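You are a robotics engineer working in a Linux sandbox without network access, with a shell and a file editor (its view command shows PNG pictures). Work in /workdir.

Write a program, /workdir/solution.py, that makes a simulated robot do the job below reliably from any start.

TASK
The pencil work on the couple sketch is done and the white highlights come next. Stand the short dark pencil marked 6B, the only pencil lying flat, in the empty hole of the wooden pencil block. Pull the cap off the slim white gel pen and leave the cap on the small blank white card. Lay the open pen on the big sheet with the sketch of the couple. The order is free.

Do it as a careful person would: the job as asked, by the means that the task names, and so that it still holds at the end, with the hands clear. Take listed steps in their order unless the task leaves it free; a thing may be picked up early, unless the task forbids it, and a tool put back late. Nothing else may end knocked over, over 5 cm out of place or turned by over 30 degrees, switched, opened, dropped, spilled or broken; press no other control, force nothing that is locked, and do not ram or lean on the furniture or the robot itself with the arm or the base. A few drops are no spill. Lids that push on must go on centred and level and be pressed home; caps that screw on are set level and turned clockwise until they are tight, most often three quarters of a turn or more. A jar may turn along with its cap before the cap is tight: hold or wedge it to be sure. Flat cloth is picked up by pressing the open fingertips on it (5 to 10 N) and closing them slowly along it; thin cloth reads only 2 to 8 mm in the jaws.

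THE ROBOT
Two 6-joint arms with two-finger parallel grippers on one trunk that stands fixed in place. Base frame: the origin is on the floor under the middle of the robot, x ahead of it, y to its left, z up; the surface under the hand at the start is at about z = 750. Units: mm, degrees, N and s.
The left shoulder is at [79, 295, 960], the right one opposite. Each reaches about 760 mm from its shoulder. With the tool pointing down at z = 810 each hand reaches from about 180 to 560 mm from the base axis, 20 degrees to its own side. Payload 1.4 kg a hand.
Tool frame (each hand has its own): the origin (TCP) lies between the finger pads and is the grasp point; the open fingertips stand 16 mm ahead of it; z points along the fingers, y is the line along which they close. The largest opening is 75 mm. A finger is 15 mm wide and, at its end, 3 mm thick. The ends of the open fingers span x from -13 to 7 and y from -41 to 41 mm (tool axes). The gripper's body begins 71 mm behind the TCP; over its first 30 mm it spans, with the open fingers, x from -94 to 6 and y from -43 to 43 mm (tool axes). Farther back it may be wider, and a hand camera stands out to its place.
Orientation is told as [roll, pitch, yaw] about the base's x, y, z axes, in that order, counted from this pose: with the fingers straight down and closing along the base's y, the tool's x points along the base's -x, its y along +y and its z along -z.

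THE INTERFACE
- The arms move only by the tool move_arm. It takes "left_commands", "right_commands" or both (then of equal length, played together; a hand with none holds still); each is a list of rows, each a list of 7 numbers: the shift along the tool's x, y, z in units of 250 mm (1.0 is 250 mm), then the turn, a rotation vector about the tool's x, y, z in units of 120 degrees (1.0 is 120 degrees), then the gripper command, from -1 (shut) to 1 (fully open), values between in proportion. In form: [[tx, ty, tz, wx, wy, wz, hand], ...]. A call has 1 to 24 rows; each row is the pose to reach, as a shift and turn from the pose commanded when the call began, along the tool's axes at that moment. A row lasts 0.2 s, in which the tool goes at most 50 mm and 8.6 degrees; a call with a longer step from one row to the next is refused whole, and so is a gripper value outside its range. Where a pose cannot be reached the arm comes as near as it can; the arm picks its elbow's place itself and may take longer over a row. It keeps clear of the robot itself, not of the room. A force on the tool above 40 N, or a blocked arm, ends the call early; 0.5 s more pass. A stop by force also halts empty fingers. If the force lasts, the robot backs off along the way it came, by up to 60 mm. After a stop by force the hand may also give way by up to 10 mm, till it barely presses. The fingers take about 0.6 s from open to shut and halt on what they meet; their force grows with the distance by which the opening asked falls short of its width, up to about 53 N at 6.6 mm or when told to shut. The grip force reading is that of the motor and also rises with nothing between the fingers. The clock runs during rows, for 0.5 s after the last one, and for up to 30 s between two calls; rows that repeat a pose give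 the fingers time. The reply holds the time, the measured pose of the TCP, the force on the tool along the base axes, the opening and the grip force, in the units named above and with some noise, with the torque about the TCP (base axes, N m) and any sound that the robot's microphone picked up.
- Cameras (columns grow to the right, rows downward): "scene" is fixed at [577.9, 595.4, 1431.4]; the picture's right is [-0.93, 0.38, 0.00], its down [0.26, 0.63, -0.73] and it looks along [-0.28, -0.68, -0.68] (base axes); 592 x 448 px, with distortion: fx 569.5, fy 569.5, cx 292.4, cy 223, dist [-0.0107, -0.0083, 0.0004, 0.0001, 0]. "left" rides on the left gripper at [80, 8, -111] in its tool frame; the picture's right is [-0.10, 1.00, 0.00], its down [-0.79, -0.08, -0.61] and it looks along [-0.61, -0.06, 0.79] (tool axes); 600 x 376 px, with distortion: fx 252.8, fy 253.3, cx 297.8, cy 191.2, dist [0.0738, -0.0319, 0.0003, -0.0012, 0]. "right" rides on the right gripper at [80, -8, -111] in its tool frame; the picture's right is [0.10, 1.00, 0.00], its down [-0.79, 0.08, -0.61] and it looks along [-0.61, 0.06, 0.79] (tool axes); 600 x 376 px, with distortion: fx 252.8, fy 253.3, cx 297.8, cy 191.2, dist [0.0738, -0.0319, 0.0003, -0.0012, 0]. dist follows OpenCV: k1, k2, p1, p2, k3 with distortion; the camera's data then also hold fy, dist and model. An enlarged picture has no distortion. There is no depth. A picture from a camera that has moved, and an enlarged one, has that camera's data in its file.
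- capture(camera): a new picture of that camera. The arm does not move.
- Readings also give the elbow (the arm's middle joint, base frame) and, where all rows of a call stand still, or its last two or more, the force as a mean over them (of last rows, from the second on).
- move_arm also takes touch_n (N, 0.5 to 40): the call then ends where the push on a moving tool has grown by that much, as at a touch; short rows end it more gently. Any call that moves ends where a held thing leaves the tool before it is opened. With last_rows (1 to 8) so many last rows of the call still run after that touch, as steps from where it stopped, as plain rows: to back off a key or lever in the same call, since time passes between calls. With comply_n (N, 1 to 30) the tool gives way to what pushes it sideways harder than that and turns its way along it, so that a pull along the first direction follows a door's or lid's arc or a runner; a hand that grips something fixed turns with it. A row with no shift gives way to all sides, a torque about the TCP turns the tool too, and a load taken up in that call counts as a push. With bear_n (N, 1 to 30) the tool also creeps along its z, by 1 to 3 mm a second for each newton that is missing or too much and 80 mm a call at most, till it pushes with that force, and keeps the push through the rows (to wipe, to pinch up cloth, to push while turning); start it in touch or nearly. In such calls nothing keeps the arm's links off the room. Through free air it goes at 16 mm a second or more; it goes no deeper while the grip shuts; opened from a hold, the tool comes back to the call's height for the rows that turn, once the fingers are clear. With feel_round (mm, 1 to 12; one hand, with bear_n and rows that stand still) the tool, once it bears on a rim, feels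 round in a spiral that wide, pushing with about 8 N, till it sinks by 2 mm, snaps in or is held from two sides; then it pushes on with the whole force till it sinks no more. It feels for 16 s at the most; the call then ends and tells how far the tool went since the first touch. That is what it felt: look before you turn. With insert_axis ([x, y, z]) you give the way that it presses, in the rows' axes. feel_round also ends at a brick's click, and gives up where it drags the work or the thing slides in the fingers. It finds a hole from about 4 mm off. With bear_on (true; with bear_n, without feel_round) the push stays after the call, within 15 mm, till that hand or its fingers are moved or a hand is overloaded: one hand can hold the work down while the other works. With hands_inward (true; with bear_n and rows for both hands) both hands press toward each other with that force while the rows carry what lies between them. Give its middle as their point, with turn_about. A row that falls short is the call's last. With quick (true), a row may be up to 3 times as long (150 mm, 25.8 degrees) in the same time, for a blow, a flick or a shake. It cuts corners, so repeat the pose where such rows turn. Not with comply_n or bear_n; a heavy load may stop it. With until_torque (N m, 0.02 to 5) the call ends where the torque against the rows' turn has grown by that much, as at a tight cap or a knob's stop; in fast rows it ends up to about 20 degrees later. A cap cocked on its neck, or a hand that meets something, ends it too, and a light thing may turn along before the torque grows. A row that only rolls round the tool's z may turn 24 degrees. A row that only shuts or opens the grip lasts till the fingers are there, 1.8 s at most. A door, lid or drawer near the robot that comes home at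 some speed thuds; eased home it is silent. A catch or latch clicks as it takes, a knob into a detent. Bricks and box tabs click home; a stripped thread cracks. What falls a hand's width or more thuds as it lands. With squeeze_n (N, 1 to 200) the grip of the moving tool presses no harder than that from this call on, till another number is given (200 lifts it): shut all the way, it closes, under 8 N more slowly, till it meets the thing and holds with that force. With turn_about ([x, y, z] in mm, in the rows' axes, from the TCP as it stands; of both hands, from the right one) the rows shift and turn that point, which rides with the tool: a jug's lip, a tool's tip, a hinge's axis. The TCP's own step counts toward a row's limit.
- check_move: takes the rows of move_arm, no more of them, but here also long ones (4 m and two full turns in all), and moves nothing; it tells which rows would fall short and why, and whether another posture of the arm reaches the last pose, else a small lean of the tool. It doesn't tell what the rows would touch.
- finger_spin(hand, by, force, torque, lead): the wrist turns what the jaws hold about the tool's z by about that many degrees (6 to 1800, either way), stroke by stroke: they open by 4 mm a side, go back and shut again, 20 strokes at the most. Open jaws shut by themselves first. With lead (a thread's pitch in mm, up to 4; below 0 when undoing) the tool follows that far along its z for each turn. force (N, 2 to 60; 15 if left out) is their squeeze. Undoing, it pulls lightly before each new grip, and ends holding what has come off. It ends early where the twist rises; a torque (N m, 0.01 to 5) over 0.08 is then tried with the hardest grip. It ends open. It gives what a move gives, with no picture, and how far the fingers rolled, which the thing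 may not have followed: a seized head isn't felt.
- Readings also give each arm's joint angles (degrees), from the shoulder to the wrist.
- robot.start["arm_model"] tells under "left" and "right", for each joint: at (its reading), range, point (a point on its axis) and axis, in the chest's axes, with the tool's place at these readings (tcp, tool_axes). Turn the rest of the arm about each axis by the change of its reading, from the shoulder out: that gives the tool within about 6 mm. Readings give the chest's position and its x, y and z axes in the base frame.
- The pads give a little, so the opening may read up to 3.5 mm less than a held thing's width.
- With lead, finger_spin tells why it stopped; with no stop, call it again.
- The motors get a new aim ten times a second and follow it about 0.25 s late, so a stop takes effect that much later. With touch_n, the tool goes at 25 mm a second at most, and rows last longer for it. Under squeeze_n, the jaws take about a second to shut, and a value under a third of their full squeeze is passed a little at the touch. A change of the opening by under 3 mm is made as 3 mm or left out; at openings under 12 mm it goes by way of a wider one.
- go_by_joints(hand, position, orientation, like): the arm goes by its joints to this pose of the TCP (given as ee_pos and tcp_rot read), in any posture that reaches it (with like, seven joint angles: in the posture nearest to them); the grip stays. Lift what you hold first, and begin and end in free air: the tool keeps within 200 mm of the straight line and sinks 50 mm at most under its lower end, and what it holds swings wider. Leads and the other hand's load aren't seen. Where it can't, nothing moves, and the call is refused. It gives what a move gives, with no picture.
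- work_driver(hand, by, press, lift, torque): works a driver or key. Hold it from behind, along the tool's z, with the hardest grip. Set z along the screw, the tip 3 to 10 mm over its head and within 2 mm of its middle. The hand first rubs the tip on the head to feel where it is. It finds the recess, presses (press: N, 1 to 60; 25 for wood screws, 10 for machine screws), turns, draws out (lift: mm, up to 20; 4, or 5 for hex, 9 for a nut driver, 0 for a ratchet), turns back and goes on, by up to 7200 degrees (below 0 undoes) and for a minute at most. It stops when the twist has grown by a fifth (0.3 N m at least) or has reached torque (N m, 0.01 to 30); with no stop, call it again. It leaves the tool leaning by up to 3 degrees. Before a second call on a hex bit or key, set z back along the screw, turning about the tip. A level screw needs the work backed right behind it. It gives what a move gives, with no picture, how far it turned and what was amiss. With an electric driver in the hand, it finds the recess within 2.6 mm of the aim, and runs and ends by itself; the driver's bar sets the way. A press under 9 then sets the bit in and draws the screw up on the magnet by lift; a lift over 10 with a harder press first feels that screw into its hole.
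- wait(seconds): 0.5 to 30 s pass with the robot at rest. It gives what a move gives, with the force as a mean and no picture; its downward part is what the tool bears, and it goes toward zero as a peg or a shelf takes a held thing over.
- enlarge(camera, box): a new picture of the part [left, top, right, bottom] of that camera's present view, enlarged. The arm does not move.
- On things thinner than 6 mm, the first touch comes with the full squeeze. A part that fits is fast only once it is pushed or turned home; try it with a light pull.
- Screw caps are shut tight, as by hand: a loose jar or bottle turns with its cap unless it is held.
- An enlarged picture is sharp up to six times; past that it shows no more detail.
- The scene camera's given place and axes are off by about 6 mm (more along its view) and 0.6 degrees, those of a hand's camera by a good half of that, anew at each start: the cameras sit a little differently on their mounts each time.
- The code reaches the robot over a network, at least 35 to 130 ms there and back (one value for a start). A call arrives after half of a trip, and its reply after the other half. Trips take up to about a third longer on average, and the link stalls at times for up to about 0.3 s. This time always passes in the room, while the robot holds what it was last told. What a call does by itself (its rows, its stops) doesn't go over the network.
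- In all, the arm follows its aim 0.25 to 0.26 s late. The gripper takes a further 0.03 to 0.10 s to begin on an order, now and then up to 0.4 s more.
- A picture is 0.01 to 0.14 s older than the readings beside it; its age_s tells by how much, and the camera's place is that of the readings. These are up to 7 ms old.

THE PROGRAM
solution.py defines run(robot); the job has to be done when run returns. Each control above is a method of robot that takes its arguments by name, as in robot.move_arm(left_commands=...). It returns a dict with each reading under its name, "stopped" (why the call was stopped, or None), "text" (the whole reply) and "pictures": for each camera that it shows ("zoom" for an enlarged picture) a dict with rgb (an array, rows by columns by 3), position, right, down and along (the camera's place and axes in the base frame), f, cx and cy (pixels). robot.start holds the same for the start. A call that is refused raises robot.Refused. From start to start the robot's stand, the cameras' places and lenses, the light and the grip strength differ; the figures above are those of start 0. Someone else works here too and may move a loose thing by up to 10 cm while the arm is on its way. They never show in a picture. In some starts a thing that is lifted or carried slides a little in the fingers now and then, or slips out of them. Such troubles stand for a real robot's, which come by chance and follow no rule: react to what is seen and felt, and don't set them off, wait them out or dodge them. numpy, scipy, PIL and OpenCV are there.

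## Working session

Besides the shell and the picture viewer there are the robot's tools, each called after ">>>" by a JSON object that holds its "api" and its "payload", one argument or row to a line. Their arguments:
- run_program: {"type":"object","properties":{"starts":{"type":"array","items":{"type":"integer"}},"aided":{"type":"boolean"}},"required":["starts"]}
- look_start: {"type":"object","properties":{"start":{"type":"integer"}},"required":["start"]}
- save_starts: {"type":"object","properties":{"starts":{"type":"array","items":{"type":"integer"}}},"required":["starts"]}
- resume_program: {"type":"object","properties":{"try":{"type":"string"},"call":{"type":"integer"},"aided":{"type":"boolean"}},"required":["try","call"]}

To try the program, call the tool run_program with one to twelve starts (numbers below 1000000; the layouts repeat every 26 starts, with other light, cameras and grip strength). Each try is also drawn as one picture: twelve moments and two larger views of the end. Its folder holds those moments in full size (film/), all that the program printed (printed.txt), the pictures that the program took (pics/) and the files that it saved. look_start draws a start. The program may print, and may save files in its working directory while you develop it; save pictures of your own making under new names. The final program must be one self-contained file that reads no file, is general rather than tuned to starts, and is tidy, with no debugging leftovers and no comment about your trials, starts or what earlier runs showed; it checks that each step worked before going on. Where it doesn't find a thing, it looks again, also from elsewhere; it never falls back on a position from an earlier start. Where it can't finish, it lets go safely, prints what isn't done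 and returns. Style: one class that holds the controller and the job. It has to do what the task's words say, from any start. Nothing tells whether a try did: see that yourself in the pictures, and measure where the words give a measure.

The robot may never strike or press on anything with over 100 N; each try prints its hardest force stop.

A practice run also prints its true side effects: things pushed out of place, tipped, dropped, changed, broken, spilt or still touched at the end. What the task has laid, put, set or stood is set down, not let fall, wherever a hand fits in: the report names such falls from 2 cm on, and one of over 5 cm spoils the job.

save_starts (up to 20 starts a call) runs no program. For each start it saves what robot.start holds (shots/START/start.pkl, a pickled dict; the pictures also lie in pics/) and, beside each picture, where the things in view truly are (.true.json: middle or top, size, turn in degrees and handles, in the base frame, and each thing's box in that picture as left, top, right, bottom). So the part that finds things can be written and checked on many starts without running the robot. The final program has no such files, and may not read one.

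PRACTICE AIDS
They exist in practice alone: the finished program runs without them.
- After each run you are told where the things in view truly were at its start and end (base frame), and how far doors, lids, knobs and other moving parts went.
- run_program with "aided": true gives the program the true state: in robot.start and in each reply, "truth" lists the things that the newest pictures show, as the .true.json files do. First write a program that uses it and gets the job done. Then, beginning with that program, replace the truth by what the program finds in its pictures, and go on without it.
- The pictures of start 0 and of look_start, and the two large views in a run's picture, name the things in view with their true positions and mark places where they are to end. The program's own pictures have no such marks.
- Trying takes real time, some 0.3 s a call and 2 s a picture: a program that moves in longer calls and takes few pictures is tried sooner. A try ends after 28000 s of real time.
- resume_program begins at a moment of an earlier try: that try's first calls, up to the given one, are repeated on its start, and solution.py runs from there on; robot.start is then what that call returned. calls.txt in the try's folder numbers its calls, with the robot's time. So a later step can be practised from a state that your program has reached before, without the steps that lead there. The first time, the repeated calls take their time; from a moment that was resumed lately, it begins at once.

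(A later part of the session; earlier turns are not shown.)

```bash
cd /workdir; ls runs | tail -14 | tr '\n' ' '; cmp solution.py dev/sol.py && echo same; echo; grep -v "  down\|  white\|  butt\|  shaft\|  hole\|  sink\|vantage\| pull " runs/016_start116/log.txt | sed 's/namespace//g; s/array//g' | cut -c1-190
```

```text
015_start105 015_start107 016_start108 016_start109 016_start110 016_start111 016_start112 016_start113 016_start114 016_start115 016_start116 016_start117 016_start118 016_start119 same

0 #2 reg left {'card': 0.97, 'block': 0.76} cost 2.81 d [13.8 -4.5 -0.5]
0 #2 reg right {'card': 0.62, 'block': 0.63} cost 3.81 d [10.2  3.  -3.7]
2 #2 travel left route 0 to [ 420.  230. 1005.] [10.8 18.5 74.6 76.5 88.  -8.2] needed [27. 27.]
4 #3 reg left {'sheet': 0.73, 'block': 0.9} cost 3.61 d [-2.  -2.9 -0.5]
4 #3 travel right route 0 to [ 420. -230. 1005.] [11.  15.6 77.3 74.  86.1 -8. ] needed [27. 27.]
6 #4 reg right {'card': 0.46, 'sheet': 0.77, 'block': 0.75} cost 10.23 d [-6.7  3.9  3.9]
6 #4 travel left route 0 to [ 330.  150. 1005.] [ 27.2   5.5  89.8  75.5  84.6 -22.1] needed [27. 27.]
8 #5 reg left {'sheet': 0.94, 'block': 0.61} cost 3.09 d [-1.7  0.  -0.2]
8 #5 travel right route 0 to [ 330. -150. 1005.] [ 28.3   3.6  92.   72.   82.5 -20.9] needed [27. 27.]
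10 #6 reg right {'card': 1.0, 'sheet': 0.34, 'block': 0.92} cost 9.34 d [-0.2  0.5  0.5]
10 #6 travel right route 0 to [ 330. -160. 1005.] [22.7 10.3 84.6 83.4 91.5 47.6] needed [27. 27.]
14 #7 reg right {'sheet': 0.94, 'block': 0.98} cost 9.31 d [-1.3 -0.5 -0.1]
14 #7 map {'block': ([ 416.7, -102.1,   -0.3]), 'card': ([398.6, 374.2,  89.8]), 'sheet': ([630.9, 103.1,  -0.1])} {'capped pen': ([354.9, 198.9, 755.5]), 'pencil': ([334. ,  50.4, 753.6])} 
14 #7 travel right route 0 to [ 315.6 -369.9 1011.8] [-15.  -8. 102.  70.  90.   0.] needed [27. 27.]
16 #7 travel left route 0 to [356.5  30.9 945.5] [21.8 32.3 80.5 71.1 53.6 45.7] needed [27. 27.]
19 #8 reg left {'block': 0.82} cost 2.62 d [ 0.4  1.1 -3.4]
19 #8 located pencil [338.8  46.9 753.6] -0.11
19 #8 take pencil None
19 #8 relay ((side='left', along=0.0, way=1, lean=10.0, opening=36.0),)
19 #8 travel left route 0 to [338.8  46.9 810.6] [ 39.7  30.9 100.4  45.3  96.3  39.1] needed [27. 27.]
23 #9 reg left {'sheet': 0.17, 'block': 0.66} cost 4.66 d [-1.3  2.9  1.1]
23 #9   refit left pencil slide 0.00 off -0.21 slant -0.01 87 87.00 [ 0. -2.] [0.3 0.8]
26 #10 reg left {'sheet': 0.14, 'block': 0.54} cost 1.40 d [-0.3  0.4  0.7]
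26 #10   refit left pencil slide 0.00 off 0.60 slant 0.00 89 87.00 [-1. -1.] [0.4 1. ]
34 #10 gripped [(5.9, 58.1, ([ 0. , -0.2,  0.1]))]
34 #10 touch left -1.92 sigma 2.88
35 #10 set aside left (kind='pencil', centre=([328. ,  44. , 753.6]), axis=([ 0.9, -0.5,  0. ]))
35 #10 travel left route 0 to [328.   44.  785.6] [ 42.3  33.3 103.9  37.   92.1  12.2] needed [24.6 27. ]
44 #10 travel left route 0 to [346.3  68.2 911.4] [ 54.4  28.6  88.8  64.5 120.9 -23.5] needed [27. 27.]
46 #11 reg left {'sheet': 0.89} cost 3.36 d [-0.5 -0.2  0.2]
46 #11 located pencil [329.6  44.  753.6] -30.34
46 #11 take pencil ((side='right', along=5.0, way=1, lean=-25.0, opening=36.0),)
46 #11 travel left route 0 to [ 320.2  365.5 1013.3] [-15.  -8. 102.  70.  90.   0.] needed [27. 27.]
50 #11 travel right route 8 to [333.9  41.5 812.9] [37.  56.7 65.4 69.8 64.6 65.1] needed [27.  25.2]
56 #12 reg right {'sheet': 0.26, 'block': 0.26} cost 1.84 d [-1.2 -0.4 -2.6]
56 #12   refit right pencil slide 0.07 off 1.20 slant -0.00 87 88.00 [2. 0.] [0.1 0.3]
57 #13 reg right {'sheet': 0.11, 'block': 0.27} cost 0.65 d [-0.2 -0.3 -0.4]
57 #13   refit right pencil slide 0.00 off 0.16 slant 0.00 89 87.00 [1. 1.] [0.2 0.3]
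64 #13 gripped [(5.9, 58.2, ([ 3.3, -1.2,  6. ]))]
64 #13 touch right -0.44 sigma 3.00
66 #13 travel right route 13 to [ 402.  -165.9  885.5] [  0.2   5.8 140.4  -7.4  32.2 -41.7] needed [25.9 25. ]
78 #13 travel left route 0 to [366.9   0.8 939.6] [ 33.4   4.2 123.2   6.7  73.4  31.4] needed [27. 27.]
81 #14   moved? card 48.10 3.12
81 #14   moved? sheet 28.12 6.71
81 #14 reg right {'card': 0.61, 'sheet': 0.56} cost 28.12 d [-0.2  0.2  0.3]
81 #15 reg left {'sheet': 0.72, 'block': 0.4} cost 5.47 d [ 0.6  0.6 -0.2]
81 #17 slide 0.40
85 #18   moved? card 54.06 3.39
85 #18   moved? sheet 28.39 12.47
85 #18 reg right {'card': 0.86, 'sheet': 0.63} cost 28.39 d [-0.2 -0.4 -0.4]
85 #19 reg left {'sheet': 0.7, 'block': 0.42} cost 3.21 d [0.2 0.2 0. ]
85 #21 gauge [-1.6 -3.3  1.5] butt [-5.3 -4.8 16.7] axis [ 0.2 -0.2 57.3] gap -0.69
87 #22 reg right {'card': 0.8, 'sheet': 0.6} cost 2.60 d [-0.  -0.1 -0.2]
87 #23 reg left {'sheet': 0.71, 'block': 0.42} cost 3.10 d [0.1 0.1 0. ]
87 #25 gauge [ 0.3  0.  -0.1] butt [-0.2 -0.4 10.2] axis [ 0.2 -0.2 57.3] gap -0.68
91 #25 peck 3 [0.2 0.3 2.2]
102 #26 reg left {'sheet': 0.68, 'block': 0.4} cost 7.75 d [-0.1 -0.   0.1]
102 #26 stands? [-0.  -0.  -0.5 -0.5 -0.5 -0.5]
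102 #26 STEP stand the pencil in the block True
102 #26 travel right route 0 to [ 315.2 -372.3 1010.6] [-15.  -8. 102.  70.  90.   0.] needed [27. 27.]
106 #26 travel left route 0 to [392.7 202.2 938.5] [ -6.2   3.8 121.5  39.8  57.9  76.1] needed [27. 27.]
109 #27 reg left {'card': 0.24, 'sheet': 0.9} cost 5.34 d [0.5 0.3 0.4]
109 #27 located capped pen [360.5 194.2 755.5] -90.16
109 #27 take capped pen ((side='left', along=-42.0, way=1, lean=38.0, opening=36.0), (side='right', along=61.0, way=-1, lean=38.0, opening=36.0))
109 #27 travel left route 0 to [360.7 236.2 812.9] [ -2.4  20.4 121.4  44.5  52.4 -93.2] needed [27. 27.]
115 #27 travel right route 54 to [360.4 133.2 812.9] [ 49.9  43.3  85.7  21.4  64.3 -33.4] needed [27. 27.]
125 #28 reg left {'sheet': 0.5, 'block': 0.27} cost 3.29 d [-0.3  0.2  0.1]
125 #28   refit left capped pen slide 0.00 off -0.90 slant -0.00 172 154.00 [-4.  12.5] [0.9 2.4]
125 #29 reg right {'card': 0.64, 'sheet': 0.2} cost 1.56 d [-0.4 -0.1 -0.2]
125 #29   refit right capped pen slide 0.00 off 0.59 slant -0.00 165 154.00 [-6.   3.5] [2.5 1. ]
127 #30 reg left {'sheet': 0.48} cost 1.52 d [-0.2 -0.1  0.1]
127 #30   refit left capped pen slide 0.00 off -0.54 slant 0.00 182 154.00 [-6.  20.5] [1.2 3.6]
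127 #31 reg right {'card': 0.43, 'sheet': 0.21} cost 1.51 d [-0.1 -0.2 -0.2]
127 #31   refit right capped pen slide 0.00 off 0.01 slant 0.02 191 154.00 [-30.    5.5] [3.8 1.4]
136 #31 gripped [(8.0, 58.3, ([-31.7,  -0.2,  27.7])), (11.5, 57.8, ([-47.5,   0.5,  39.9]))]
136 #31 touch left -0.67 sigma 1.69
136 #31 touch right 0.30 sigma 1.77
148 #31 set aside right (kind='cap', centre=([304. , 104. , 755.8]), axis=([-0., -1.,  0.]))
148 #31 travel right route 0 to [304.  105.7 787.9] [ 53.4  35.6 106.3   7.2  66.  -30.1] needed [26.  23.5]
160 #31 set aside left (kind='pen', centre=([304. , 236. , 754.8]), axis=([ 0.5, -0.9,  0. ]))
160 #31 travel right route 5 to [ 315.2 -372.8 1011.1] [-15.  -8. 102.  70.  90.   0.] needed [27. 27.]
170 #31 travel left route 0 to [284.1 270.4 787.9] [-10.8   0.8 154.9  14.1  55.  -66.1] needed [26.3 27. ]
177 #31 travel left route 0 to [295.8 173.1 963.5] [ 61.1 -14.  135.4  47.8 132.7 -71.7] needed [27. 27.]
181 #32 reg left {'card': 0.48, 'sheet': 0.71, 'block': 0.65} cost 6.69 d [ 0.1 -0.5  1.4]
181 #32 located pen [303.9 236.  755.5] 119.68
181 #32 take pen ((side='left', along=0.0, way=-1, lean=32.0, opening=36.0),)
181 #32 travel left route 0 to [303.9 236.  812.5] [  3.4  -1.7 147.5  19.5  64.  -52.2] needed [27. 27.]
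187 #33 reg left {'card': 0.24, 'sheet': 0.67} cost 3.25 d [ 0.4 -0.2  0.3]
187 #33   refit left pen slide 0.00 off 0.60 slant -0.00 122 123.00 [  2. -27.] [1.6 0.6]
189 #34 reg left {'card': 0.28, 'sheet': 0.61} cost 2.25 d [-0.6 -0.   0. ]
189 #34   refit left pen slide 0.00 off 0.88 slant 0.00 148 149.00 [ 2. -1.] [2.3 0.6]
196 #34 gripped [(8.0, 58.3, ([ 1.6, -0.6,  1.6]))]
196 #34 touch left 0.02 sigma 1.59
198 #34 travel left route 0 to [559.5 101.9 787.5] [ 18.5  50.7  77.1  26.8  76.5 -22.6] needed [26.6 20.1]
201 #35 reg left {'sheet': 0.64, 'block': 0.43} cost 4.90 d [-0.8  0.2 -0.7]
201 #35 paper sheet 27 27 -20.61
208 #35 travel left route 0 to [458.8 159.7 892.2] [  36.1   30.6   94.2   55.9  120.3 -100.9] needed [27. 27.]
212 #36 reg left {'card': 0.86, 'sheet': 0.52, 'block': 0.27} cost 4.78 d [-0.1 -0.3 -0.6]
212 #36 located pen [555.  105.2 755.5] -45.36
212 #36 STEP lay the open pen on the sheet True
212 #36 travel left route 0 to [348.8  97.  956.3] [ 42.3   0.6 110.1  55.   92.5 -94.7] needed [27. 27.]
214 #37 reg left {'sheet': 0.12, 'block': 0.93} cost 1.34 d [ 0.1 -0.2 -0. ]
214 #37 located cap [304.5 105.6 755.5] 87.16
214 #37 take cap ((side='left', along=0.0, way=-1, lean=10.0, opening=36.0),)
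214 #37 travel left route 0 to [304.5 105.6 810.6] [ 39.3  19.6 118.5  39.8  81.8 -52.9] needed [27. 27.]
219 #38 reg left {'sheet': 0.21, 'block': 0.29} cost 1.94 d [ 0.4 -0.3  0.2]
219 #38   refit left cap slide 0.00 off 1.00 slant 0.00 35 28.00 [-2.  3.] [0.7 0.5]
221 #39 reg left {'sheet': 0.13, 'block': 0.16} cost 0.76 d [ 0. -0.  0.]
221 #39   refit left cap slide 0.00 off 0.00 slant 0.00 36 28.00 [-2.  4.] [0.9 0.6]
229 #39 gripped [(12.2, 57.8, ([ 0.9, -0.5, -0.2]))]
229 #39 touch left -0.29 sigma 1.50
230 #39 travel left route 0 to [403.4 375.6 785.6] [-12.7  30.6 109.3  34.3  91.    2.5] needed [26.1 27. ]
234 #40 reg left {'card': 0.82, 'sheet': 0.41} cost 4.04 d [ 0.4 -0.9 -0.5]
234 #40 paper card 36 39 -37.84
240 #40 travel left route 0 to [326.1 379.5 934.3] [-41.9  14.2 108.4  78.7  63.7  85.2] needed [27. 27.]
244 #41 reg left {'card': 1.0} cost 2.46 d [ 0.1  0.3 -0.8]
244 #41 located cap [397.2 374.8 755.5] 6.11
244 #41 STEP leave the cap on the card True
244 #42 reg left {'card': 1.0} cost 1.14 d [ 0.1  0.1 -0.4]
244 #42 stands? [ 0.  0. -0. -0. -0. -0.]
244 #43 reg right {'sheet': 0.34, 'block': 0.52} cost 3.11 d [-0.1  0.2 -0.1]
244 #43 stands? [-0.  -0.4 -0.4 -0.4 -0.4 -0.4]
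244 #43 STEP stand the pencil in the block True
244 #43 travel left route 0 to [593.9 107.8 991.2] [ 8.2 52.2 35.2 72.8 67.6 90.8] needed [27. 27.]
248 #44   moved? card 128.38 126.57
248 #44   moved? sheet 128.38 126.40
248 #44 reg left {'card': 0.31, 'sheet': 0.79} cost 128.38 d [ 0.5 -0.6 13.1]
248 #44 located pen [537.2 108.4 755.5] 135.82
248 #44 take pen ((side='left', along=0.0, way=-1, lean=32.0, opening=36.0),)
248 #44 travel left route 0 to [537.2 108.4 812.5] [ 18.6  43.1  84.5  26.9  77.  -21.6] needed [27. 27.]
255 #45 reg left {'sheet': 0.63, 'block': 0.45} cost 4.23 d [-1.   0.4 -0.5]
255 #45   refit left pen slide 0.00 off -10.08 slant -0.01 146 44.00 [-13. -18.] [1.8 0.6]
257 #46 reg left {'sheet': 0.63, 'block': 0.35} cost 3.37 d [-0.1 -0.3  0.3]
257 #46   refit left pen slide 0.00 off -0.71 slant -0.02 168 48.33 [-30. -13.] [2.6 0.7]
263 #46 gripped [(8.0, 57.3, ([0.2, 0.2, 1.8]))]
263 #46 touch left -0.06 sigma 1.58
264 #46 travel left route 0 to [559.3 102.2 787.5] [ 18.4  50.7  76.7  27.2  76.5 -22.6] needed [25.4 19.3]
266 #47 reg left {'sheet': 0.62, 'block': 0.4} cost 5.37 d [-0.1  0.6 -0.1]
266 #47 paper sheet 26 26 -20.63
272 #47 travel left route 0 to [550.1  48.2 988.9] [ 41.9  41.2  64.5  47.2 130.  -83.3] needed [27. 27.]
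276 #48 reg left {'sheet': 0.88} cost 0.87 d [-0.1  0.1  0.1]
276 #48 located pen [569.6  90.5 755.5] 135.08
276 #48 STEP lay the open pen on the sheet True
276 #48 travel left route 0 to [444.2 377.  967.9] [  7.7  23.6  87.8  66.  124.8 -58.3] needed [27. 27.]
279 #49 reg left {'card': 1.0} cost 0.84 d [ 0.1 -0.2 -0.2]
279 #49 located cap [407.6 374.6 755.5] -161.73
279 #49 STEP leave the cap on the card True
279 #50 reg left {'card': 1.0} cost 0.53 d [ 0.  -0.1 -0.1]
279 #50 stands? [0. 0. 0. 0. 0. 0.]
279 #51 reg right {'sheet': 0.35, 'block': 0.53} cost 3.23 d [ 0. -0.  0.]
279 #51 stands? [-0.  -0.4 -0.4 -0.4 -0.4 -0.4]
279 #51 STEP stand the pencil in the block True
279 #51 travel left route 0 to [ 322.7  368.3 1013. ] [-15.  -8. 102.  70.  90.   0.] needed [27. 27.]
```

```bash
cd /workdir; grep -B5 -A8 "CUT" runs/016_start109/log.txt | sed 's/namespace//g; s/array//g' | cut -c1-420
```

```text
89 #30   white [354.4  95.3 755.5] 89.95 size 154.39 [11.  12.6 13.7 11.   9.8  9.9  9.5  9.5  9.5  9.3  9.2  9.2]
89 #30 located capped pen [354.4  95.3 755.5] -90.05
89 #30 take capped pen ((side='left', along=-42.0, way=1, lean=38.0, opening=36.0), (side='right', along=61.0, way=-1, lean=38.0, opening=36.0))
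89 #30 travel left route 0 to [354.4 137.3 812.9] [ 17.2  17.2 126.6  24.2  55.9 -68.4] needed [27. 27.]
92 #30 travel right route 21 to [354.3  34.3 812.9] [ 41.1  30.4 107.2  16.7  61.4 -40.9] needed [27. 27.]
95 #30 CUT None ["right hand out of reach, approached as far as the arm can: row 14 (row 14: the arm can't take that pose from this posture; short by 18.0 mm and 4.0 degrees)"]
95 #30 STEP pull the cap off the pen False
95 #30 STEP lay the open pen on the sheet False
95 #30 STEP leave the cap on the card False
96 #30 anchored right [-0.9  0.1 -0.1  0.1 -1.3  0.3]
96 #30 travel right route 0 to [ 311.9 -371.  1011.1] [-15.  -8. 102.  70.  90.   0.] needed [27. 27.]
100 #30 vantage left [-42.   42.2 274.9] 1.59
100 #30 travel left route 0 to [381.8  90.6 900.8] [ 12.5  24.3 105.1  42.5  53.3  51.9] needed [27. 27.]
104 #31 reg left {'card': 0.39, 'sheet': 0.45, 'block': 0.54} cost 2.17 d [ 0.2  0.5 -1.2]
```

```bash
cd /workdir && wc -l dev/parts/* && cat dev/build.py && cat dev/edit.py && cat dev/parts/a_head* dev/parts/b_motion*
```

```text
  262 dev/parts/a_head.py
  230 dev/parts/b_motion.py
  302 dev/parts/c_vision.py
  208 dev/parts/d_rods.py
  279 dev/parts/e_plan.py
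  344 dev/parts/f_job.py
 1625 total
import glob,sys
src=''.join(open(f).read() for f in sorted(glob.glob('/workdir/dev/parts/*.py')))
open('/workdir/dev/sol.py','w').write(src)
if len(sys.argv)>1:
    if sys.argv[1]=='final': src=''.join(l for l in src.splitlines(True) if not l.rstrip().endswith('# dbg'))
    open('/workdir/solution.py','w').write(src)
import os
os.chdir('/workdir/dev/parts')
A,B,C,D,E,F='a_head.py b_motion.py c_vision.py d_rods.py e_plan.py f_job.py'.split()
def sub(p,a,b,end=None):
    s=open(p).read()
    assert a in s,(p,a)
    if end is None:
        assert s.count(a)==1,(p,a,s.count(a))
        s=s.replace(a,b)
    else:
        i=s.index(a); j=s.index(end,i+1); s=s[:i]+b+s[j:]
    open(p,'w').write(s)
"""Stand the loose pencil in its block, uncap the gel pen, and put pen and cap in their places.

The arms' readings are some millimetres and degrees off. Every hand picture therefore refines a
model of those errors against the card, the sheet and the block, and all moves are planned in
that model. Lengths are in mm, angles in radians unless a name or a docstring says degrees.
"""
from itertools import chain, product
from types import SimpleNamespace as Record

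import cv2
import numpy as np
from scipy.ndimage import map_coordinates
from scipy.spatial import cKDTree
from scipy.spatial.transform import Rotation
import os, pickle, time  # dbg

SIDES = ("left", "right")
OTHER = {"left": "right", "right": "left"}
JOINTS = [0, 1, 3, 4, 5, 6]
UP = np.array([0.0, 0.0, 1.0])
FINGERS_DOWN = np.diag([-1.0, 1.0, -1.0])
TABLE = 750.0
PINCH = np.array([0.0, 0.0, 11.5])  # where the fingers hold a thing taken off the table
HOVER = 55.0
STIFFNESS = np.array([80.0, 80.0, 80.0, 10.0, 10.0, 10.0]) * 1e3  # of the joints, N mm a radian
MIDWAY = np.radians([25.0, 30.0, 100.0, 30.0, 90.0, 0.0])
PARKED = np.radians([-15.0, -8.0, 102.0, 70.0, 90.0, 0.0])
# Pulls on the cap, in N and mm a row. The soft wrists give the hardest ones only as brisk tugs.
PULLS = [(force, 10.0) for force in (0.0, 5.0, 8.0, 11.0, 14.0, 17.0, 20.0)] + [(28.0, 45.0), (36.0, 45.0)]

BOXES = {"card": (148.0, 105.0, 1.5), "sheet": (297.0, 210.0, 0.2), "block": (180.0, 50.0, 50.0)}
HOLES = np.arange(-70.0, 71.0, 28.0)  # along the block, from its middle
HOLE_DEPTH, HOLE_RIM = 42.0, 6.3
STANDING_HEIGHT = 185.0  # of the pencils in the block, over the table
RODS = {"pencil": (116.0, 3.6), "capped pen": (154.5, 5.0), "pen": (150.0, 4.8), "cap": (29.0, 5.8)}
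PAINTED = (11.0, 99.0)  # the pencil's navy part, from its yellow end
BUTT = 52.5  # from the middle of the pencil's yellow end to its own middle
CELLS = np.array(list(product(np.arange(160.0, 620.0, 12.0), np.arange(-460.0, 560.0, 12.0), [TABLE])))

# Spread of an arm's errors: joint zeros, joint sag, base shift, base tilt, camera shift and turn.
ERROR_SPREAD = np.concatenate([
    np.radians([0.7, 1.2, 1.2, 3.0, 2.0, 3.5]), np.radians([0.01, 0.1, 0.1, 0.5, 0.5, 0.5]),
    [10.0, 8.0, 6.0], np.radians([0.5, 1.0]), [3.0, 2.5, 3.5], np.radians([0.4, 0.4, 0.4])])
PLAY = np.concatenate([[0.8, 0.8, 0.8], np.radians([0.3, 0.3, 0.3])])  # anew in each picture
SLOT = {"left": np.arange(23), "right": np.arange(23, 46), "card": np.arange(46, 49),
        "sheet": np.arange(49, 52), "block": np.arange(52, 55)}


def turn(vector):
    return Rotation.from_rotvec(vector).as_matrix()


def turn_vector(matrix):
    return Rotation.from_matrix(matrix).as_rotvec()


def length(vectors):
    return np.linalg.norm(vectors, axis=-1)


def unit(vectors):
    return vectors / np.maximum(length(vectors), 1e-9)[..., None]


def heading(angle):
    return np.stack([np.cos(angle), np.sin(angle), np.zeros_like(angle, dtype=float)], axis=-1)


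def bearing(vectors):
    return np.arctan2(vectors[..., 1], vectors[..., 0])


def attitude(facing, lean):
    """Tool axes with the fingers leaning from straight down toward `facing` by `lean` degrees."""
    return turn(bearing(facing)[..., None] * UP) @ turn([0.0, -np.radians(lean), 0.0]) @ FINGERS_DOWN


def segment_distance(points, a, b):
    share = np.clip((points - a) @ (b - a) / ((b - a) @ (b - a)), 0.0, 1.0)
    return length(points - a - share[..., None] * (b - a))


def box_distance(points, low, high):
    beyond = np.maximum(np.array(low) - points, points - np.array(high))
    return length(np.maximum(beyond, 0.0)) + np.minimum(beyond.max(axis=-1), 0.0)


def sample(image, pixels):
    return map_coordinates(image, [pixels[..., 1], pixels[..., 0]], float, order=1, mode="nearest")


def robust_fit(residuals, prior, start=None, width=1.0, weight=1.0, rounds=4):
    """Gauss-Newton fit with Cauchy weights and a zero-mean prior given as an information matrix.

    Returns the solution, the information that the data add, and the cost.
    """
    x = np.zeros(len(prior)) if start is None else start.copy()
    steps = 1e-3 / np.sqrt(np.diag(prior))
    for _ in range(rounds):
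        r = residuals(x)
        slope = np.array([(residuals(x + d) - r) / s for d, s in zip(np.diag(steps), steps)])
        weighted = slope * weight / (1.0 + (r / width) ** 2)
        gained = weighted @ slope.T
        x -= np.linalg.solve(gained + prior, weighted @ r + prior @ x)
    cost = np.sum(weight * width ** 2 * np.log1p((residuals(x) / width) ** 2)) + x @ prior @ x
    return x, gained, cost


class Job:
    """The controller of both arms and the job that they do."""

    def __init__(self, robot):
        self.robot = robot
        self.reply = robot.start
        self.state = np.zeros(55)
        self.spread = np.diag(np.concatenate([ERROR_SPREAD, ERROR_SPREAD, np.ones(9)]) ** 2)
        self.mapped = set()  # the boxes whose place in the state is known
        self.rods = {}  # where pencil, pen and cap were last seen
        self.emptiness = np.zeros(len(HOLES))  # votes for the empty hole
        self.bare = np.zeros(len(CELLS), bool)  # the cells of the table on which nothing else lies
        self.held = dict.fromkeys(SIDES)
        self.checked = set()  # the steps seen to be done since anything was last picked up
        self.random = np.random.default_rng(0)
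        self.arms = {}
        for side in SIDES:
            self.set_up_arm(side)
        self.log = open('log.txt', 'w') if not isinstance(robot, Record) else None  # dbg
        self.shots = []  # dbg

    def note(self, *a):  # dbg
        with np.printoptions(precision=1, suppress=True, linewidth=200):  # dbg
            print('%.0f #%d' % (self.reply['t'], len(self.shots)), *['%.2f' % x if isinstance(x, (float, np.floating)) else x for x in a], file=self.log, flush=True)  # dbg
  # dbg
    # ---------------------------------------------------------------- arm model

    def set_up_arm(self, side):
        model, picture = self.reply["arm_model"][side], self.reply["pictures"][side]
        chest, axes = np.array(self.reply["chest position"]), np.array(self.reply["chest axes"])
        place, tool = self.read_pose(side)
        grey = picture["rgb"][-70:-30, 220:400].reshape(-1, 3).mean(axis=0)  # the gripper's body
        arm = self.arms[side] = Record(
            zero=np.radians(model["at"])[JOINTS], limits=np.radians(model["range"])[JOINTS].T,
            points=np.array(model["point"])[JOINTS] @ axes + chest,
            axes=unit(np.array(model["axis"])[JOINTS] @ axes),
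            tcp=np.array(model["tcp"]) @ axes + chest,
            tool=turn(turn_vector((np.array(model["tool_axes"]) @ axes).T)),
            eye=tool.T @ (picture["position"] - place), gaze=tool.T @ self.read_axes(picture),
            lens=self.read_lens(picture), balance=(grey.mean() / grey) ** 0.8,
            grip=self.opening(side), adrift=False)
        arm.aim = self.joints(side)

    def read_pose(self, side):
        angles = Rotation.from_euler("xyz", self.reply[side + "_tcp_rot"], degrees=True)
        return np.array(self.reply[side + "_ee_pos"]), angles.as_matrix() @ FINGERS_DOWN

    def opening(self, side):
        return float(self.reply[side + "_opening"])

    def joints(self, side):
        """The present joint angles, refined by the tool's pose, which reads more finely."""
        coarse = np.radians(self.reply[side + "_joint angles"])[JOINTS]
        return self.converge(side, *self.read_pose(side), coarse, self.nominal)[0]

    def nominal(self, side, q):
        """Tool place, tool axes, joint points and joint axes as the motors have them."""
        arm = self.arms[side]
        shift = np.zeros(q.shape[:-1] + (3,))
        axes = np.broadcast_to(np.eye(3), q.shape[:-1] + (3, 3))
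        points, spins = [], []
        for i, (point, spin) in enumerate(zip(arm.points, arm.axes)):
            points.append(axes @ point + shift)
            spins.append(axes @ spin)
            axes = axes @ turn((q[..., i, None] - arm.zero[i]) * spin)
            shift = points[-1] - axes @ point
        return axes @ arm.tcp + shift, axes @ arm.tool, np.stack(points, -2), np.stack(spins, -2)

    def actual(self, side, q, errors=None):
        """The same with the arm's errors, as far as they are known."""
        errors = self.state[SLOT[side]] if errors is None else errors
        place, _, points, spins = self.nominal(side, q)
        hand = 0.4 * place + 0.6 * points[..., 5, :]
        lever = -np.cross(spins, hand[..., None, :] - points)[..., 2] / 100.0
        place, tool, points, spins = self.nominal(side, q + errors[:6] + errors[6:12] * lever)
        tilt, base = turn([errors[15], errors[16], 0.0]), self.arms[side].points[0]
        shift = base - tilt @ base + errors[12:15]
        return place @ tilt.T + shift, tilt @ tool, points @ tilt.T + shift, spins @ tilt.T

    def pose(self, side):
        """Where the pinch is now, and the tool's axes."""
        place, tool = self.actual(side, self.joints(side))[:2]
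        return place + tool @ PINCH, tool

    def converge(self, side, place, tool, q, model):
        """Joint angles for one or many poses by damped Newton steps, and what they miss by."""
        low, high = self.arms[side].limits
        q = np.broadcast_to(q, place.shape[:-1] + (6,))
        for _ in range(25):
            at, axes, points, spins = model(side, q)
            miss = np.concatenate([place - at, 200.0 * turn_vector(tool @ axes.swapaxes(-1, -2))], -1)
            if length(miss).max() < 0.02:
                break
            slope = np.concatenate([np.cross(spins, at[..., None, :] - points), 200.0 * spins], -1)
            step = np.linalg.solve(slope @ slope.swapaxes(-1, -2) + 20.0 * np.eye(6), slope @ miss[..., None])
            step = step[..., 0] / np.maximum(1.0, 2.0 * np.abs(step).max(axis=-2))
            q = np.clip(q + step, low - 0.05, high + 0.05)
        return q, length(miss)

    def solve(self, side, pinch, tool, seed=MIDWAY, margin=2.0):
        """Joint angles that bring the pinch to a pose, `margin` degrees off their ends, or None."""
        q, miss = self.converge(side, pinch - tool @ PINCH, tool, seed, self.actual)
        return q if miss < 0.5 and self.leeway(side, q) >= margin else None

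    def leeway(self, side, q):
        """Degrees to the nearest joint end, stretched elbow or folded wrist."""
        low, high = self.arms[side].limits
        return np.degrees(np.min([np.minimum(q - low, high - q).min(axis=-1),
                                  q[..., 2] - 0.45, q[..., 4] - 0.25, 2.9 - q[..., 4]], axis=0))

    def comfort(self, side, pinch, tool):
        """The leeway in one or many poses, 0 where they are out of reach."""
        q, miss = self.converge(side, pinch - tool @ PINCH, tool, MIDWAY, self.actual)
        return np.where(miss < 0.5, np.maximum(self.leeway(side, q), 0.0), 0.0)

    def in_reach(self, point, radius):
        return any(length((point - arm.points[0])[:2]) < radius for arm in self.arms.values())

    def arm_distance(self, side, q, opening, points, loaded=False):
        """Distance of points from the fingers, the gripper, its camera, the links and any load."""
        place, tool, joints, _ = self.actual(side, q)
        local = (points - place) @ tool
        x, y, back = local[..., 0], np.abs(local[..., 1]) - opening / 2, 16.0 - local[..., 2]
        camera = self.arms[side].eye - 15.0 * self.arms[side].gaze[:, 2]
        parts = [np.max([-back, back - 87.0, x - 7.0, 0.7 * (-9.0 - back - x), -y,
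                         0.96 * (y - 3.0 - 0.28 * back)], axis=0),
                 box_distance(local, (-94.0, -50.0, -105.0), (6.0, 50.0, -66.0)),
                 segment_distance(local, np.array([-44.0, 0.0, -120.0]), camera) - 10.0,
                 length(local - camera) - 18.0,
                 segment_distance(points, joints[5], joints[4]) - 38.0]
        parts += [segment_distance(points, joints[i], joints[i + 1]) - 48.0 for i in (1, 2, 3)]
        if loaded and self.held[side]:
            parts.append(segment_distance(local - PINCH, *self.rod_points(self.held[side], 2)) - 7.0)
        return np.min(parts, axis=0)

    def arm_balls(self, side, q, opening):
        """Centres and radii of balls that stand for the hand, the forearm and what is held."""
        place, tool, joints, _ = self.actual(side, q)
        balls = [(*(self.arms[side].eye - 15.0 * self.arms[side].gaze[:, 2]), 18.0),
                 (50.0, 0.0, -120.0, 12.0)]
        for back, way in product((0.0, 25.0, 50.0, 78.0), (-1.0, 1.0)):
            y = way * (opening / 2 + 3.0 + 0.28 * back)
            balls += [(x, y, 16.0 - back, 0.0) for x in (7.0, -back / 2, -9.0 - back)]
        balls += product((-86.0, -58.0, -30.0, -2.0), (-42.0, -14.0, 14.0, 42.0), (-74.0, -97.0), [8.0])
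        if self.held[side]:
            rod = self.held[side]
            size, radius = RODS[rod.kind]
            balls += [(*(PINCH + rod.centre + s * size * rod.axis), radius)
                      for s in np.linspace(-0.5, 0.5, 7)]
        balls = np.array(balls)
        links = [joints[5], joints[4], *np.linspace(joints[3], joints[2], 5)]
        return (np.vstack([place + balls[:, :3] @ tool.T, links]),
                np.concatenate([balls[:, 3], [38.0, 40.0], np.full(5, 48.0)]))

    # ---------------------------------------------------------------- motion

    def drive(self, paths, pace=35.0, rest=0):
        """Move one or both arms through joint waypoints, `pace` mm a row. False if cut short."""
        corners = {side: np.array([self.arms[side].aim, *path]) for side, path in paths.items()}
        progress = {}
        for side, qs in corners.items():
            shares = np.linspace(0.0, len(qs) - 1.0, 10 * len(qs))
            corners[side] = qs = np.array([np.interp(shares, range(len(qs)), q) for q in qs.T]).T
            places, tools = self.nominal(side, qs)[:2]
            turns = length(turn_vector(tools[1:] @ tools[:-1].transpose(0, 2, 1)))
            steps = np.maximum(length(np.diff(places, axis=0)) / pace, turns / 0.125)
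            progress[side] = np.concatenate([[0.0], np.cumsum(steps + 1e-9)])
        count = int(np.ceil(max(done[-1] for done in progress.values())))
        marks = np.minimum(np.arange(1, count + rest + 1) / count, 1.0)
        for first in range(0, len(marks), 20):
            commands = {}
            for side, qs in corners.items():
                arm, done = self.arms[side], progress[side] / progress[side][-1]
                rows = np.array([np.interp(marks[first:first + 20], done, q) for q in qs.T]).T
                place, tool = self.nominal(side, arm.aim)[:2]
                places, tools = self.nominal(side, rows)[:2]
                commands[side + "_commands"] = np.column_stack([
                    (places - place) @ tool / 250.0, np.degrees(turn_vector(tool.T @ tools)) / 120.0,
                    np.full(len(rows), np.clip(arm.grip / 37.5 - 1.0, -1.0, 1.0))]).tolist()
                arm.aim = rows[-1]
            self.reply = self.robot.move_arm(**commands)
            if self.reply["stopped"] or "out of reach" in self.reply["text"]:
                self.note('CUT', self.reply['stopped'], [l for l in self.reply['text'].split('\n') if not l.startswith(('left_', 'right_', 't:', 'chest', 'left joints allow', 'right joints allow'))])  # dbg
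                for side in paths:
                    self.arms[side].aim, self.arms[side].adrift = self.joints(side), True
                return False
        return True

    def anchor(self, side):
        """After a move was cut short, give the arm a known aim again. It must be in free air."""
        arm = self.arms[side]
        if arm.adrift:
            arm.aim, arm.adrift = self.joints(side), False
            try:
                self.reply = self.robot.go_by_joints(
                    hand=side, position=self.reply[side + "_ee_pos"],
                    orientation=self.reply[side + "_tcp_rot"], like=self.reply[side + "_joint angles"])
                self.note('anchored', side, np.degrees(self.joints(side) - arm.aim))  # dbg
            except self.robot.Refused:
                self.note('anchor refused')  # dbg
                arm.adrift = True

    def grip(self, sides, opening, rest=4):
        for side in sides:
            self.arms[side].grip = opening
        self.drive({side: [self.arms[side].aim] for side in sides}, rest=rest)

    def aimed_pose(self, side, q=None):
        place, tool = self.actual(side, self.arms[side].aim if q is None else q)[:2]
        return place + tool @ PINCH, tool

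    def line(self, side, q, pinch, tool):
        """Joint waypoints of a straight move from a posture to a pose, or None."""
        start, axes = self.aimed_pose(side, q)
        swing = turn_vector(tool @ axes.T)
        count = int(max(length(pinch - start) / 20.0, length(swing) / 0.15)) + 1
        path = []
        for share in np.arange(1, count + 1) / count:
            q = self.solve(side, start + share * (pinch - start), turn(share * swing) @ axes, q, 0.5)
            if q is None:
                return None
            path.append(q)
        return path

    def glide(self, poses, pace=15.0, rest=0):
        """Move one or both hands straight to poses. False if that can't be done or is cut short."""
        paths = {side: self.line(side, self.arms[side].aim, *pose) for side, pose in poses.items()}
        return all(paths.values()) and self.drive(paths, pace, rest)

    def shift(self, sides, offset, pace=15.0):
        poses = {side: self.aimed_pose(side) for side in sides}
        return self.glide({side: (place + offset, tool) for side, (place, tool) in poses.items()}, pace)

    def leverage(self, side, q, point):
        """How a point that rides with the hand moves with each joint."""
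        _, _, joints, spins = self.actual(side, q)
        return np.cross(spins, point - joints)

    def nudge(self, side, point, offset):
        """Shift a point that rides with the hand a little. The soft wrist keeps its aim, and so keeps still."""
        q = self.arms[side].aim.copy()
        q[:3] += np.linalg.solve(self.leverage(side, q, point)[:3].T, offset)
        return self.drive({side: [q]}, 6.0)

    def strained(self, side, q, force):
        """The aim that makes the soft joints pull with a force while the hand is held in posture `q`."""
        return q + self.leverage(side, q, self.aimed_pose(side, q)[0]) @ force / STIFFNESS

    def clearance(self, side, q, other_q=None, opening=None):
        """Room round an arm in a posture: over the table, and to all that stands up from it."""
        centres, radii = self.arm_balls(side, q, self.opening(side) if opening is None else opening)
        other = OTHER[side]
        other_q = self.arms[other].aim if other_q is None else other_q
        outside = -box_distance(centres[:, :2], (-500.0, -470.0), (640.0, 560.0))  # unknown things
        gaps = [self.arm_distance(other, other_q, self.opening(other), centres, True) - 15.0,
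                box_distance(centres, (-200.0, -420.0, 820.0), (140.0, 420.0, 900.0)),  # own mount
                np.maximum(outside, centres[:, 2] - TABLE - 130.0)]
        if "block" in self.mapped:
            origin, axes = self.box_frame("block")
            local, half = (centres - origin) @ axes, np.array(BOXES["block"]) * (0.5, 0.5, 1.0)
            row = np.array([HOLES[-1] + 10.0, 10.0, STANDING_HEIGHT])
            gaps += [box_distance(local, -half, half), box_distance(local, -row, row)]
        return np.array([np.min(centres[:, 2] - radii) - TABLE, np.min(np.array(gaps) - radii)])

    def routes(self, side, goal):
        """Ways to a posture, the most direct first."""
        start = self.arms[side].aim
        straight = self.line(side, start, *self.aimed_pose(side, goal))
        if straight and np.allclose(straight[-1], goal, atol=0.02):
            yield straight
        yield [goal]
        ends = [([], [])]
        for level in TABLE + np.array([60.0, 110.0, 170.0, 240.0, 290.0]):
            up, down = (self.line(side, q, place + max(level - place[2], 0.0) * UP, tool) or []
                        for q in (start, goal) for place, tool in [self.aimed_pose(side, q)])
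            ends.append((up, down[::-1]))
            yield up + down[::-1] + [goal]
        for _ in range(200):
            up, down = (ends[self.random.integers(len(ends))][i] for i in (0, 1))
            vias = [q + self.random.normal((-0.2, -0.4, 0.1, 0.0, 0.0, 0.0), 0.3)
                    for q in ([(start + goal) / 2], [start, goal])[self.random.integers(2)]]
            if all(self.leeway(side, q) > 3.0 for q in vias):
                yield up + vias + down + [goal]

    def travel(self, side, goal, pace=35.0):
        """Go to a posture by a way that keeps clear of everything known."""
        self.anchor(side)
        start = self.arms[side].aim
        room = self.clearance(side, goal)
        if room.min() < 2.0:
            self.note('NO ROOM', side, np.degrees(goal), room)  # dbg
            return False
        for most in (30.0, 15.0):
            needed = np.min([(most, most), self.clearance(side, start), room], axis=0) - 3.0
            n = 0  # dbg
            for route in self.routes(side, goal):
                n += 1  # dbg
                qs = [start, *route]
                steps = (q for a, b in zip(qs, qs[1:])
                         for q in np.linspace(a, b, 2 + int(np.abs(b - a).max() / 0.05))[1:])
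                if all(np.all(self.clearance(side, q) > needed) for q in steps):
                    self.note('travel', side, 'route', n - 1, 'to', self.aimed_pose(side, goal)[0], np.degrees(goal), 'needed', needed)  # dbg
                    return self.drive({side: route}, pace)
        self.note('NO ROUTE', side, np.degrees(goal), needed)  # dbg
        return False

    def park(self, side):
        return np.allclose(self.arms[side].aim, PARKED, atol=0.03) or self.travel(side, PARKED)

    def settle(self, poses, tolerance=1.5, tries=3):
        """Work off the joints' friction till the hands stand over their places."""
        for _ in range(tries):
            misses = {side: (pose[0] - self.pose(side)[0]) * (1, 1, 0) for side, pose in poses.items()}
            aims = {side: self.aimed_pose(side) for side in poses if length(misses[side]) > tolerance}
            if not aims or not self.glide({side: (place + 0.8 * misses[side], tool)
                                           for side, (place, tool) in aims.items()}):
                return

    @staticmethod
    def touch_height(tool):
        """Height of the pinch when the fingertips rest on the table."""
        corners = np.array([[7.0, 0.0, 16.0], [-9.0, 0.0, 16.0]]) - PINCH
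        return TABLE - np.min(tool[..., 2, :] @ corners.T, axis=-1)

    def touch_down(self, poses, clear):
        """Lower the hands onto their poses till the table stops them, or till they are `clear` mm over it."""
        going, stopped = dict(poses), []
        for depth in (-5.0, 0.0, 3.0, 6.0, 9.0, 12.0, 15.0, 19.0, 23.0):
            before, aims = {side: self.pose(side)[0] for side in going}, {}
            for side, (place, tool) in going.items():
                miss = place - before[side]
                aim = self.aimed_pose(side)[0] + 0.7 * miss * (miss[2] < -5.0)
                aims[side] = (np.array([aim[0], aim[1], place[2] - depth]), tool)
            if not self.glide(aims, 6.0):
                return False
            for side, (place, _) in list(going.items()):
                height = self.pose(side)[0][2]
                self.note('  down', side, depth, self.pose(side)[0] - going[side][0], np.degrees(turn_vector(self.pose(side)[1] @ going[side][1].T)), self.reply[side + '_ft_force'])  # dbg
                pressing = height - aims[side][0][2] > 7.5 or self.reply[side + "_ft_force"][2] > 8.0
                if height < place[2] + clear:
                    del going[side]
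                elif pressing and before[side][2] - height < 0.9:
                    del going[side]
                    stopped.append(side)
            if not going:
                break
        return not stopped or self.shift(stopped, 3.0 * UP)

    def learn_touch(self, side):
        """Refine an arm's errors by the fact that its fingertips rest on the table."""
        q, slot = self.joints(side), SLOT[side]
        trials = self.state[slot] + np.vstack([np.zeros(len(slot)), np.diag(1e-3 * ERROR_SPREAD)])
        gaps = np.array([(place + tool @ PINCH)[2] - self.touch_height(tool)
                         for place, tool, *_ in (self.actual(side, q, errors) for errors in trials)])
        slope = (gaps[1:] - gaps[0]) / (1e-3 * ERROR_SPREAD)
        linked = self.spread[:, slot] @ slope
        variance = linked[slot] @ slope + 1.5
        self.note('touch', side, gaps[0], 'sigma', np.sqrt(variance))  # dbg
        if gaps[0] ** 2 < 12.0 * variance:
            self.state = self.state - linked * gaps[0] / variance
            self.spread = self.spread - np.outer(linked, linked) / variance

    def vantage(self, side, points, suits, other_q=None, opening=0.0):
        """A clear posture from which a hand's camera sees all points, or None.

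        `suits` scores the offsets of camera places from the points' middle; below zero is unfit.
        """
        qs = np.radians(self.random.uniform((-45, -40, 35, -30, 40, -105), (85, 75, 165, 84, 140, 105), (60000, 6)))
        eyes, gazes = self.camera(side, qs)
        local = np.einsum("npi,nij->npj", points - eyes[:, None], gazes)
        flat = local[..., :2] / np.maximum(local[..., 2:], 1e-3)
        framed = np.all((np.abs(flat[..., 0]) < 0.9) & (flat[..., 1] > -0.6) & (flat[..., 1] < 0.1), axis=1)
        score = np.where(framed, suits(eyes - points.mean(axis=0)), -1.0)
        order = np.argsort(0.15 * length(qs - self.arms[side].aim) + 0.5 * np.abs(flat[:, 0, 0]) - score)
        other = OTHER[side]
        other_q = self.arms[other].aim if other_q is None else other_q
        for i in order[score[order] > 0][:400]:
            view = Record(camera=side, lens=self.arms[side].lens, eye=eyes[i], axes=gazes[i],
                          q={side: qs[i], other: other_q}, openings={side: opening, other: self.opening(other)})
            if self.clearance(side, qs[i], other_q, opening).min() > 45.0 and self.visible(view, points, 6.0).all():
                self.note('vantage', side, eyes[i] - points.mean(axis=0), score[i])  # dbg
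                return qs[i]
        return None
```

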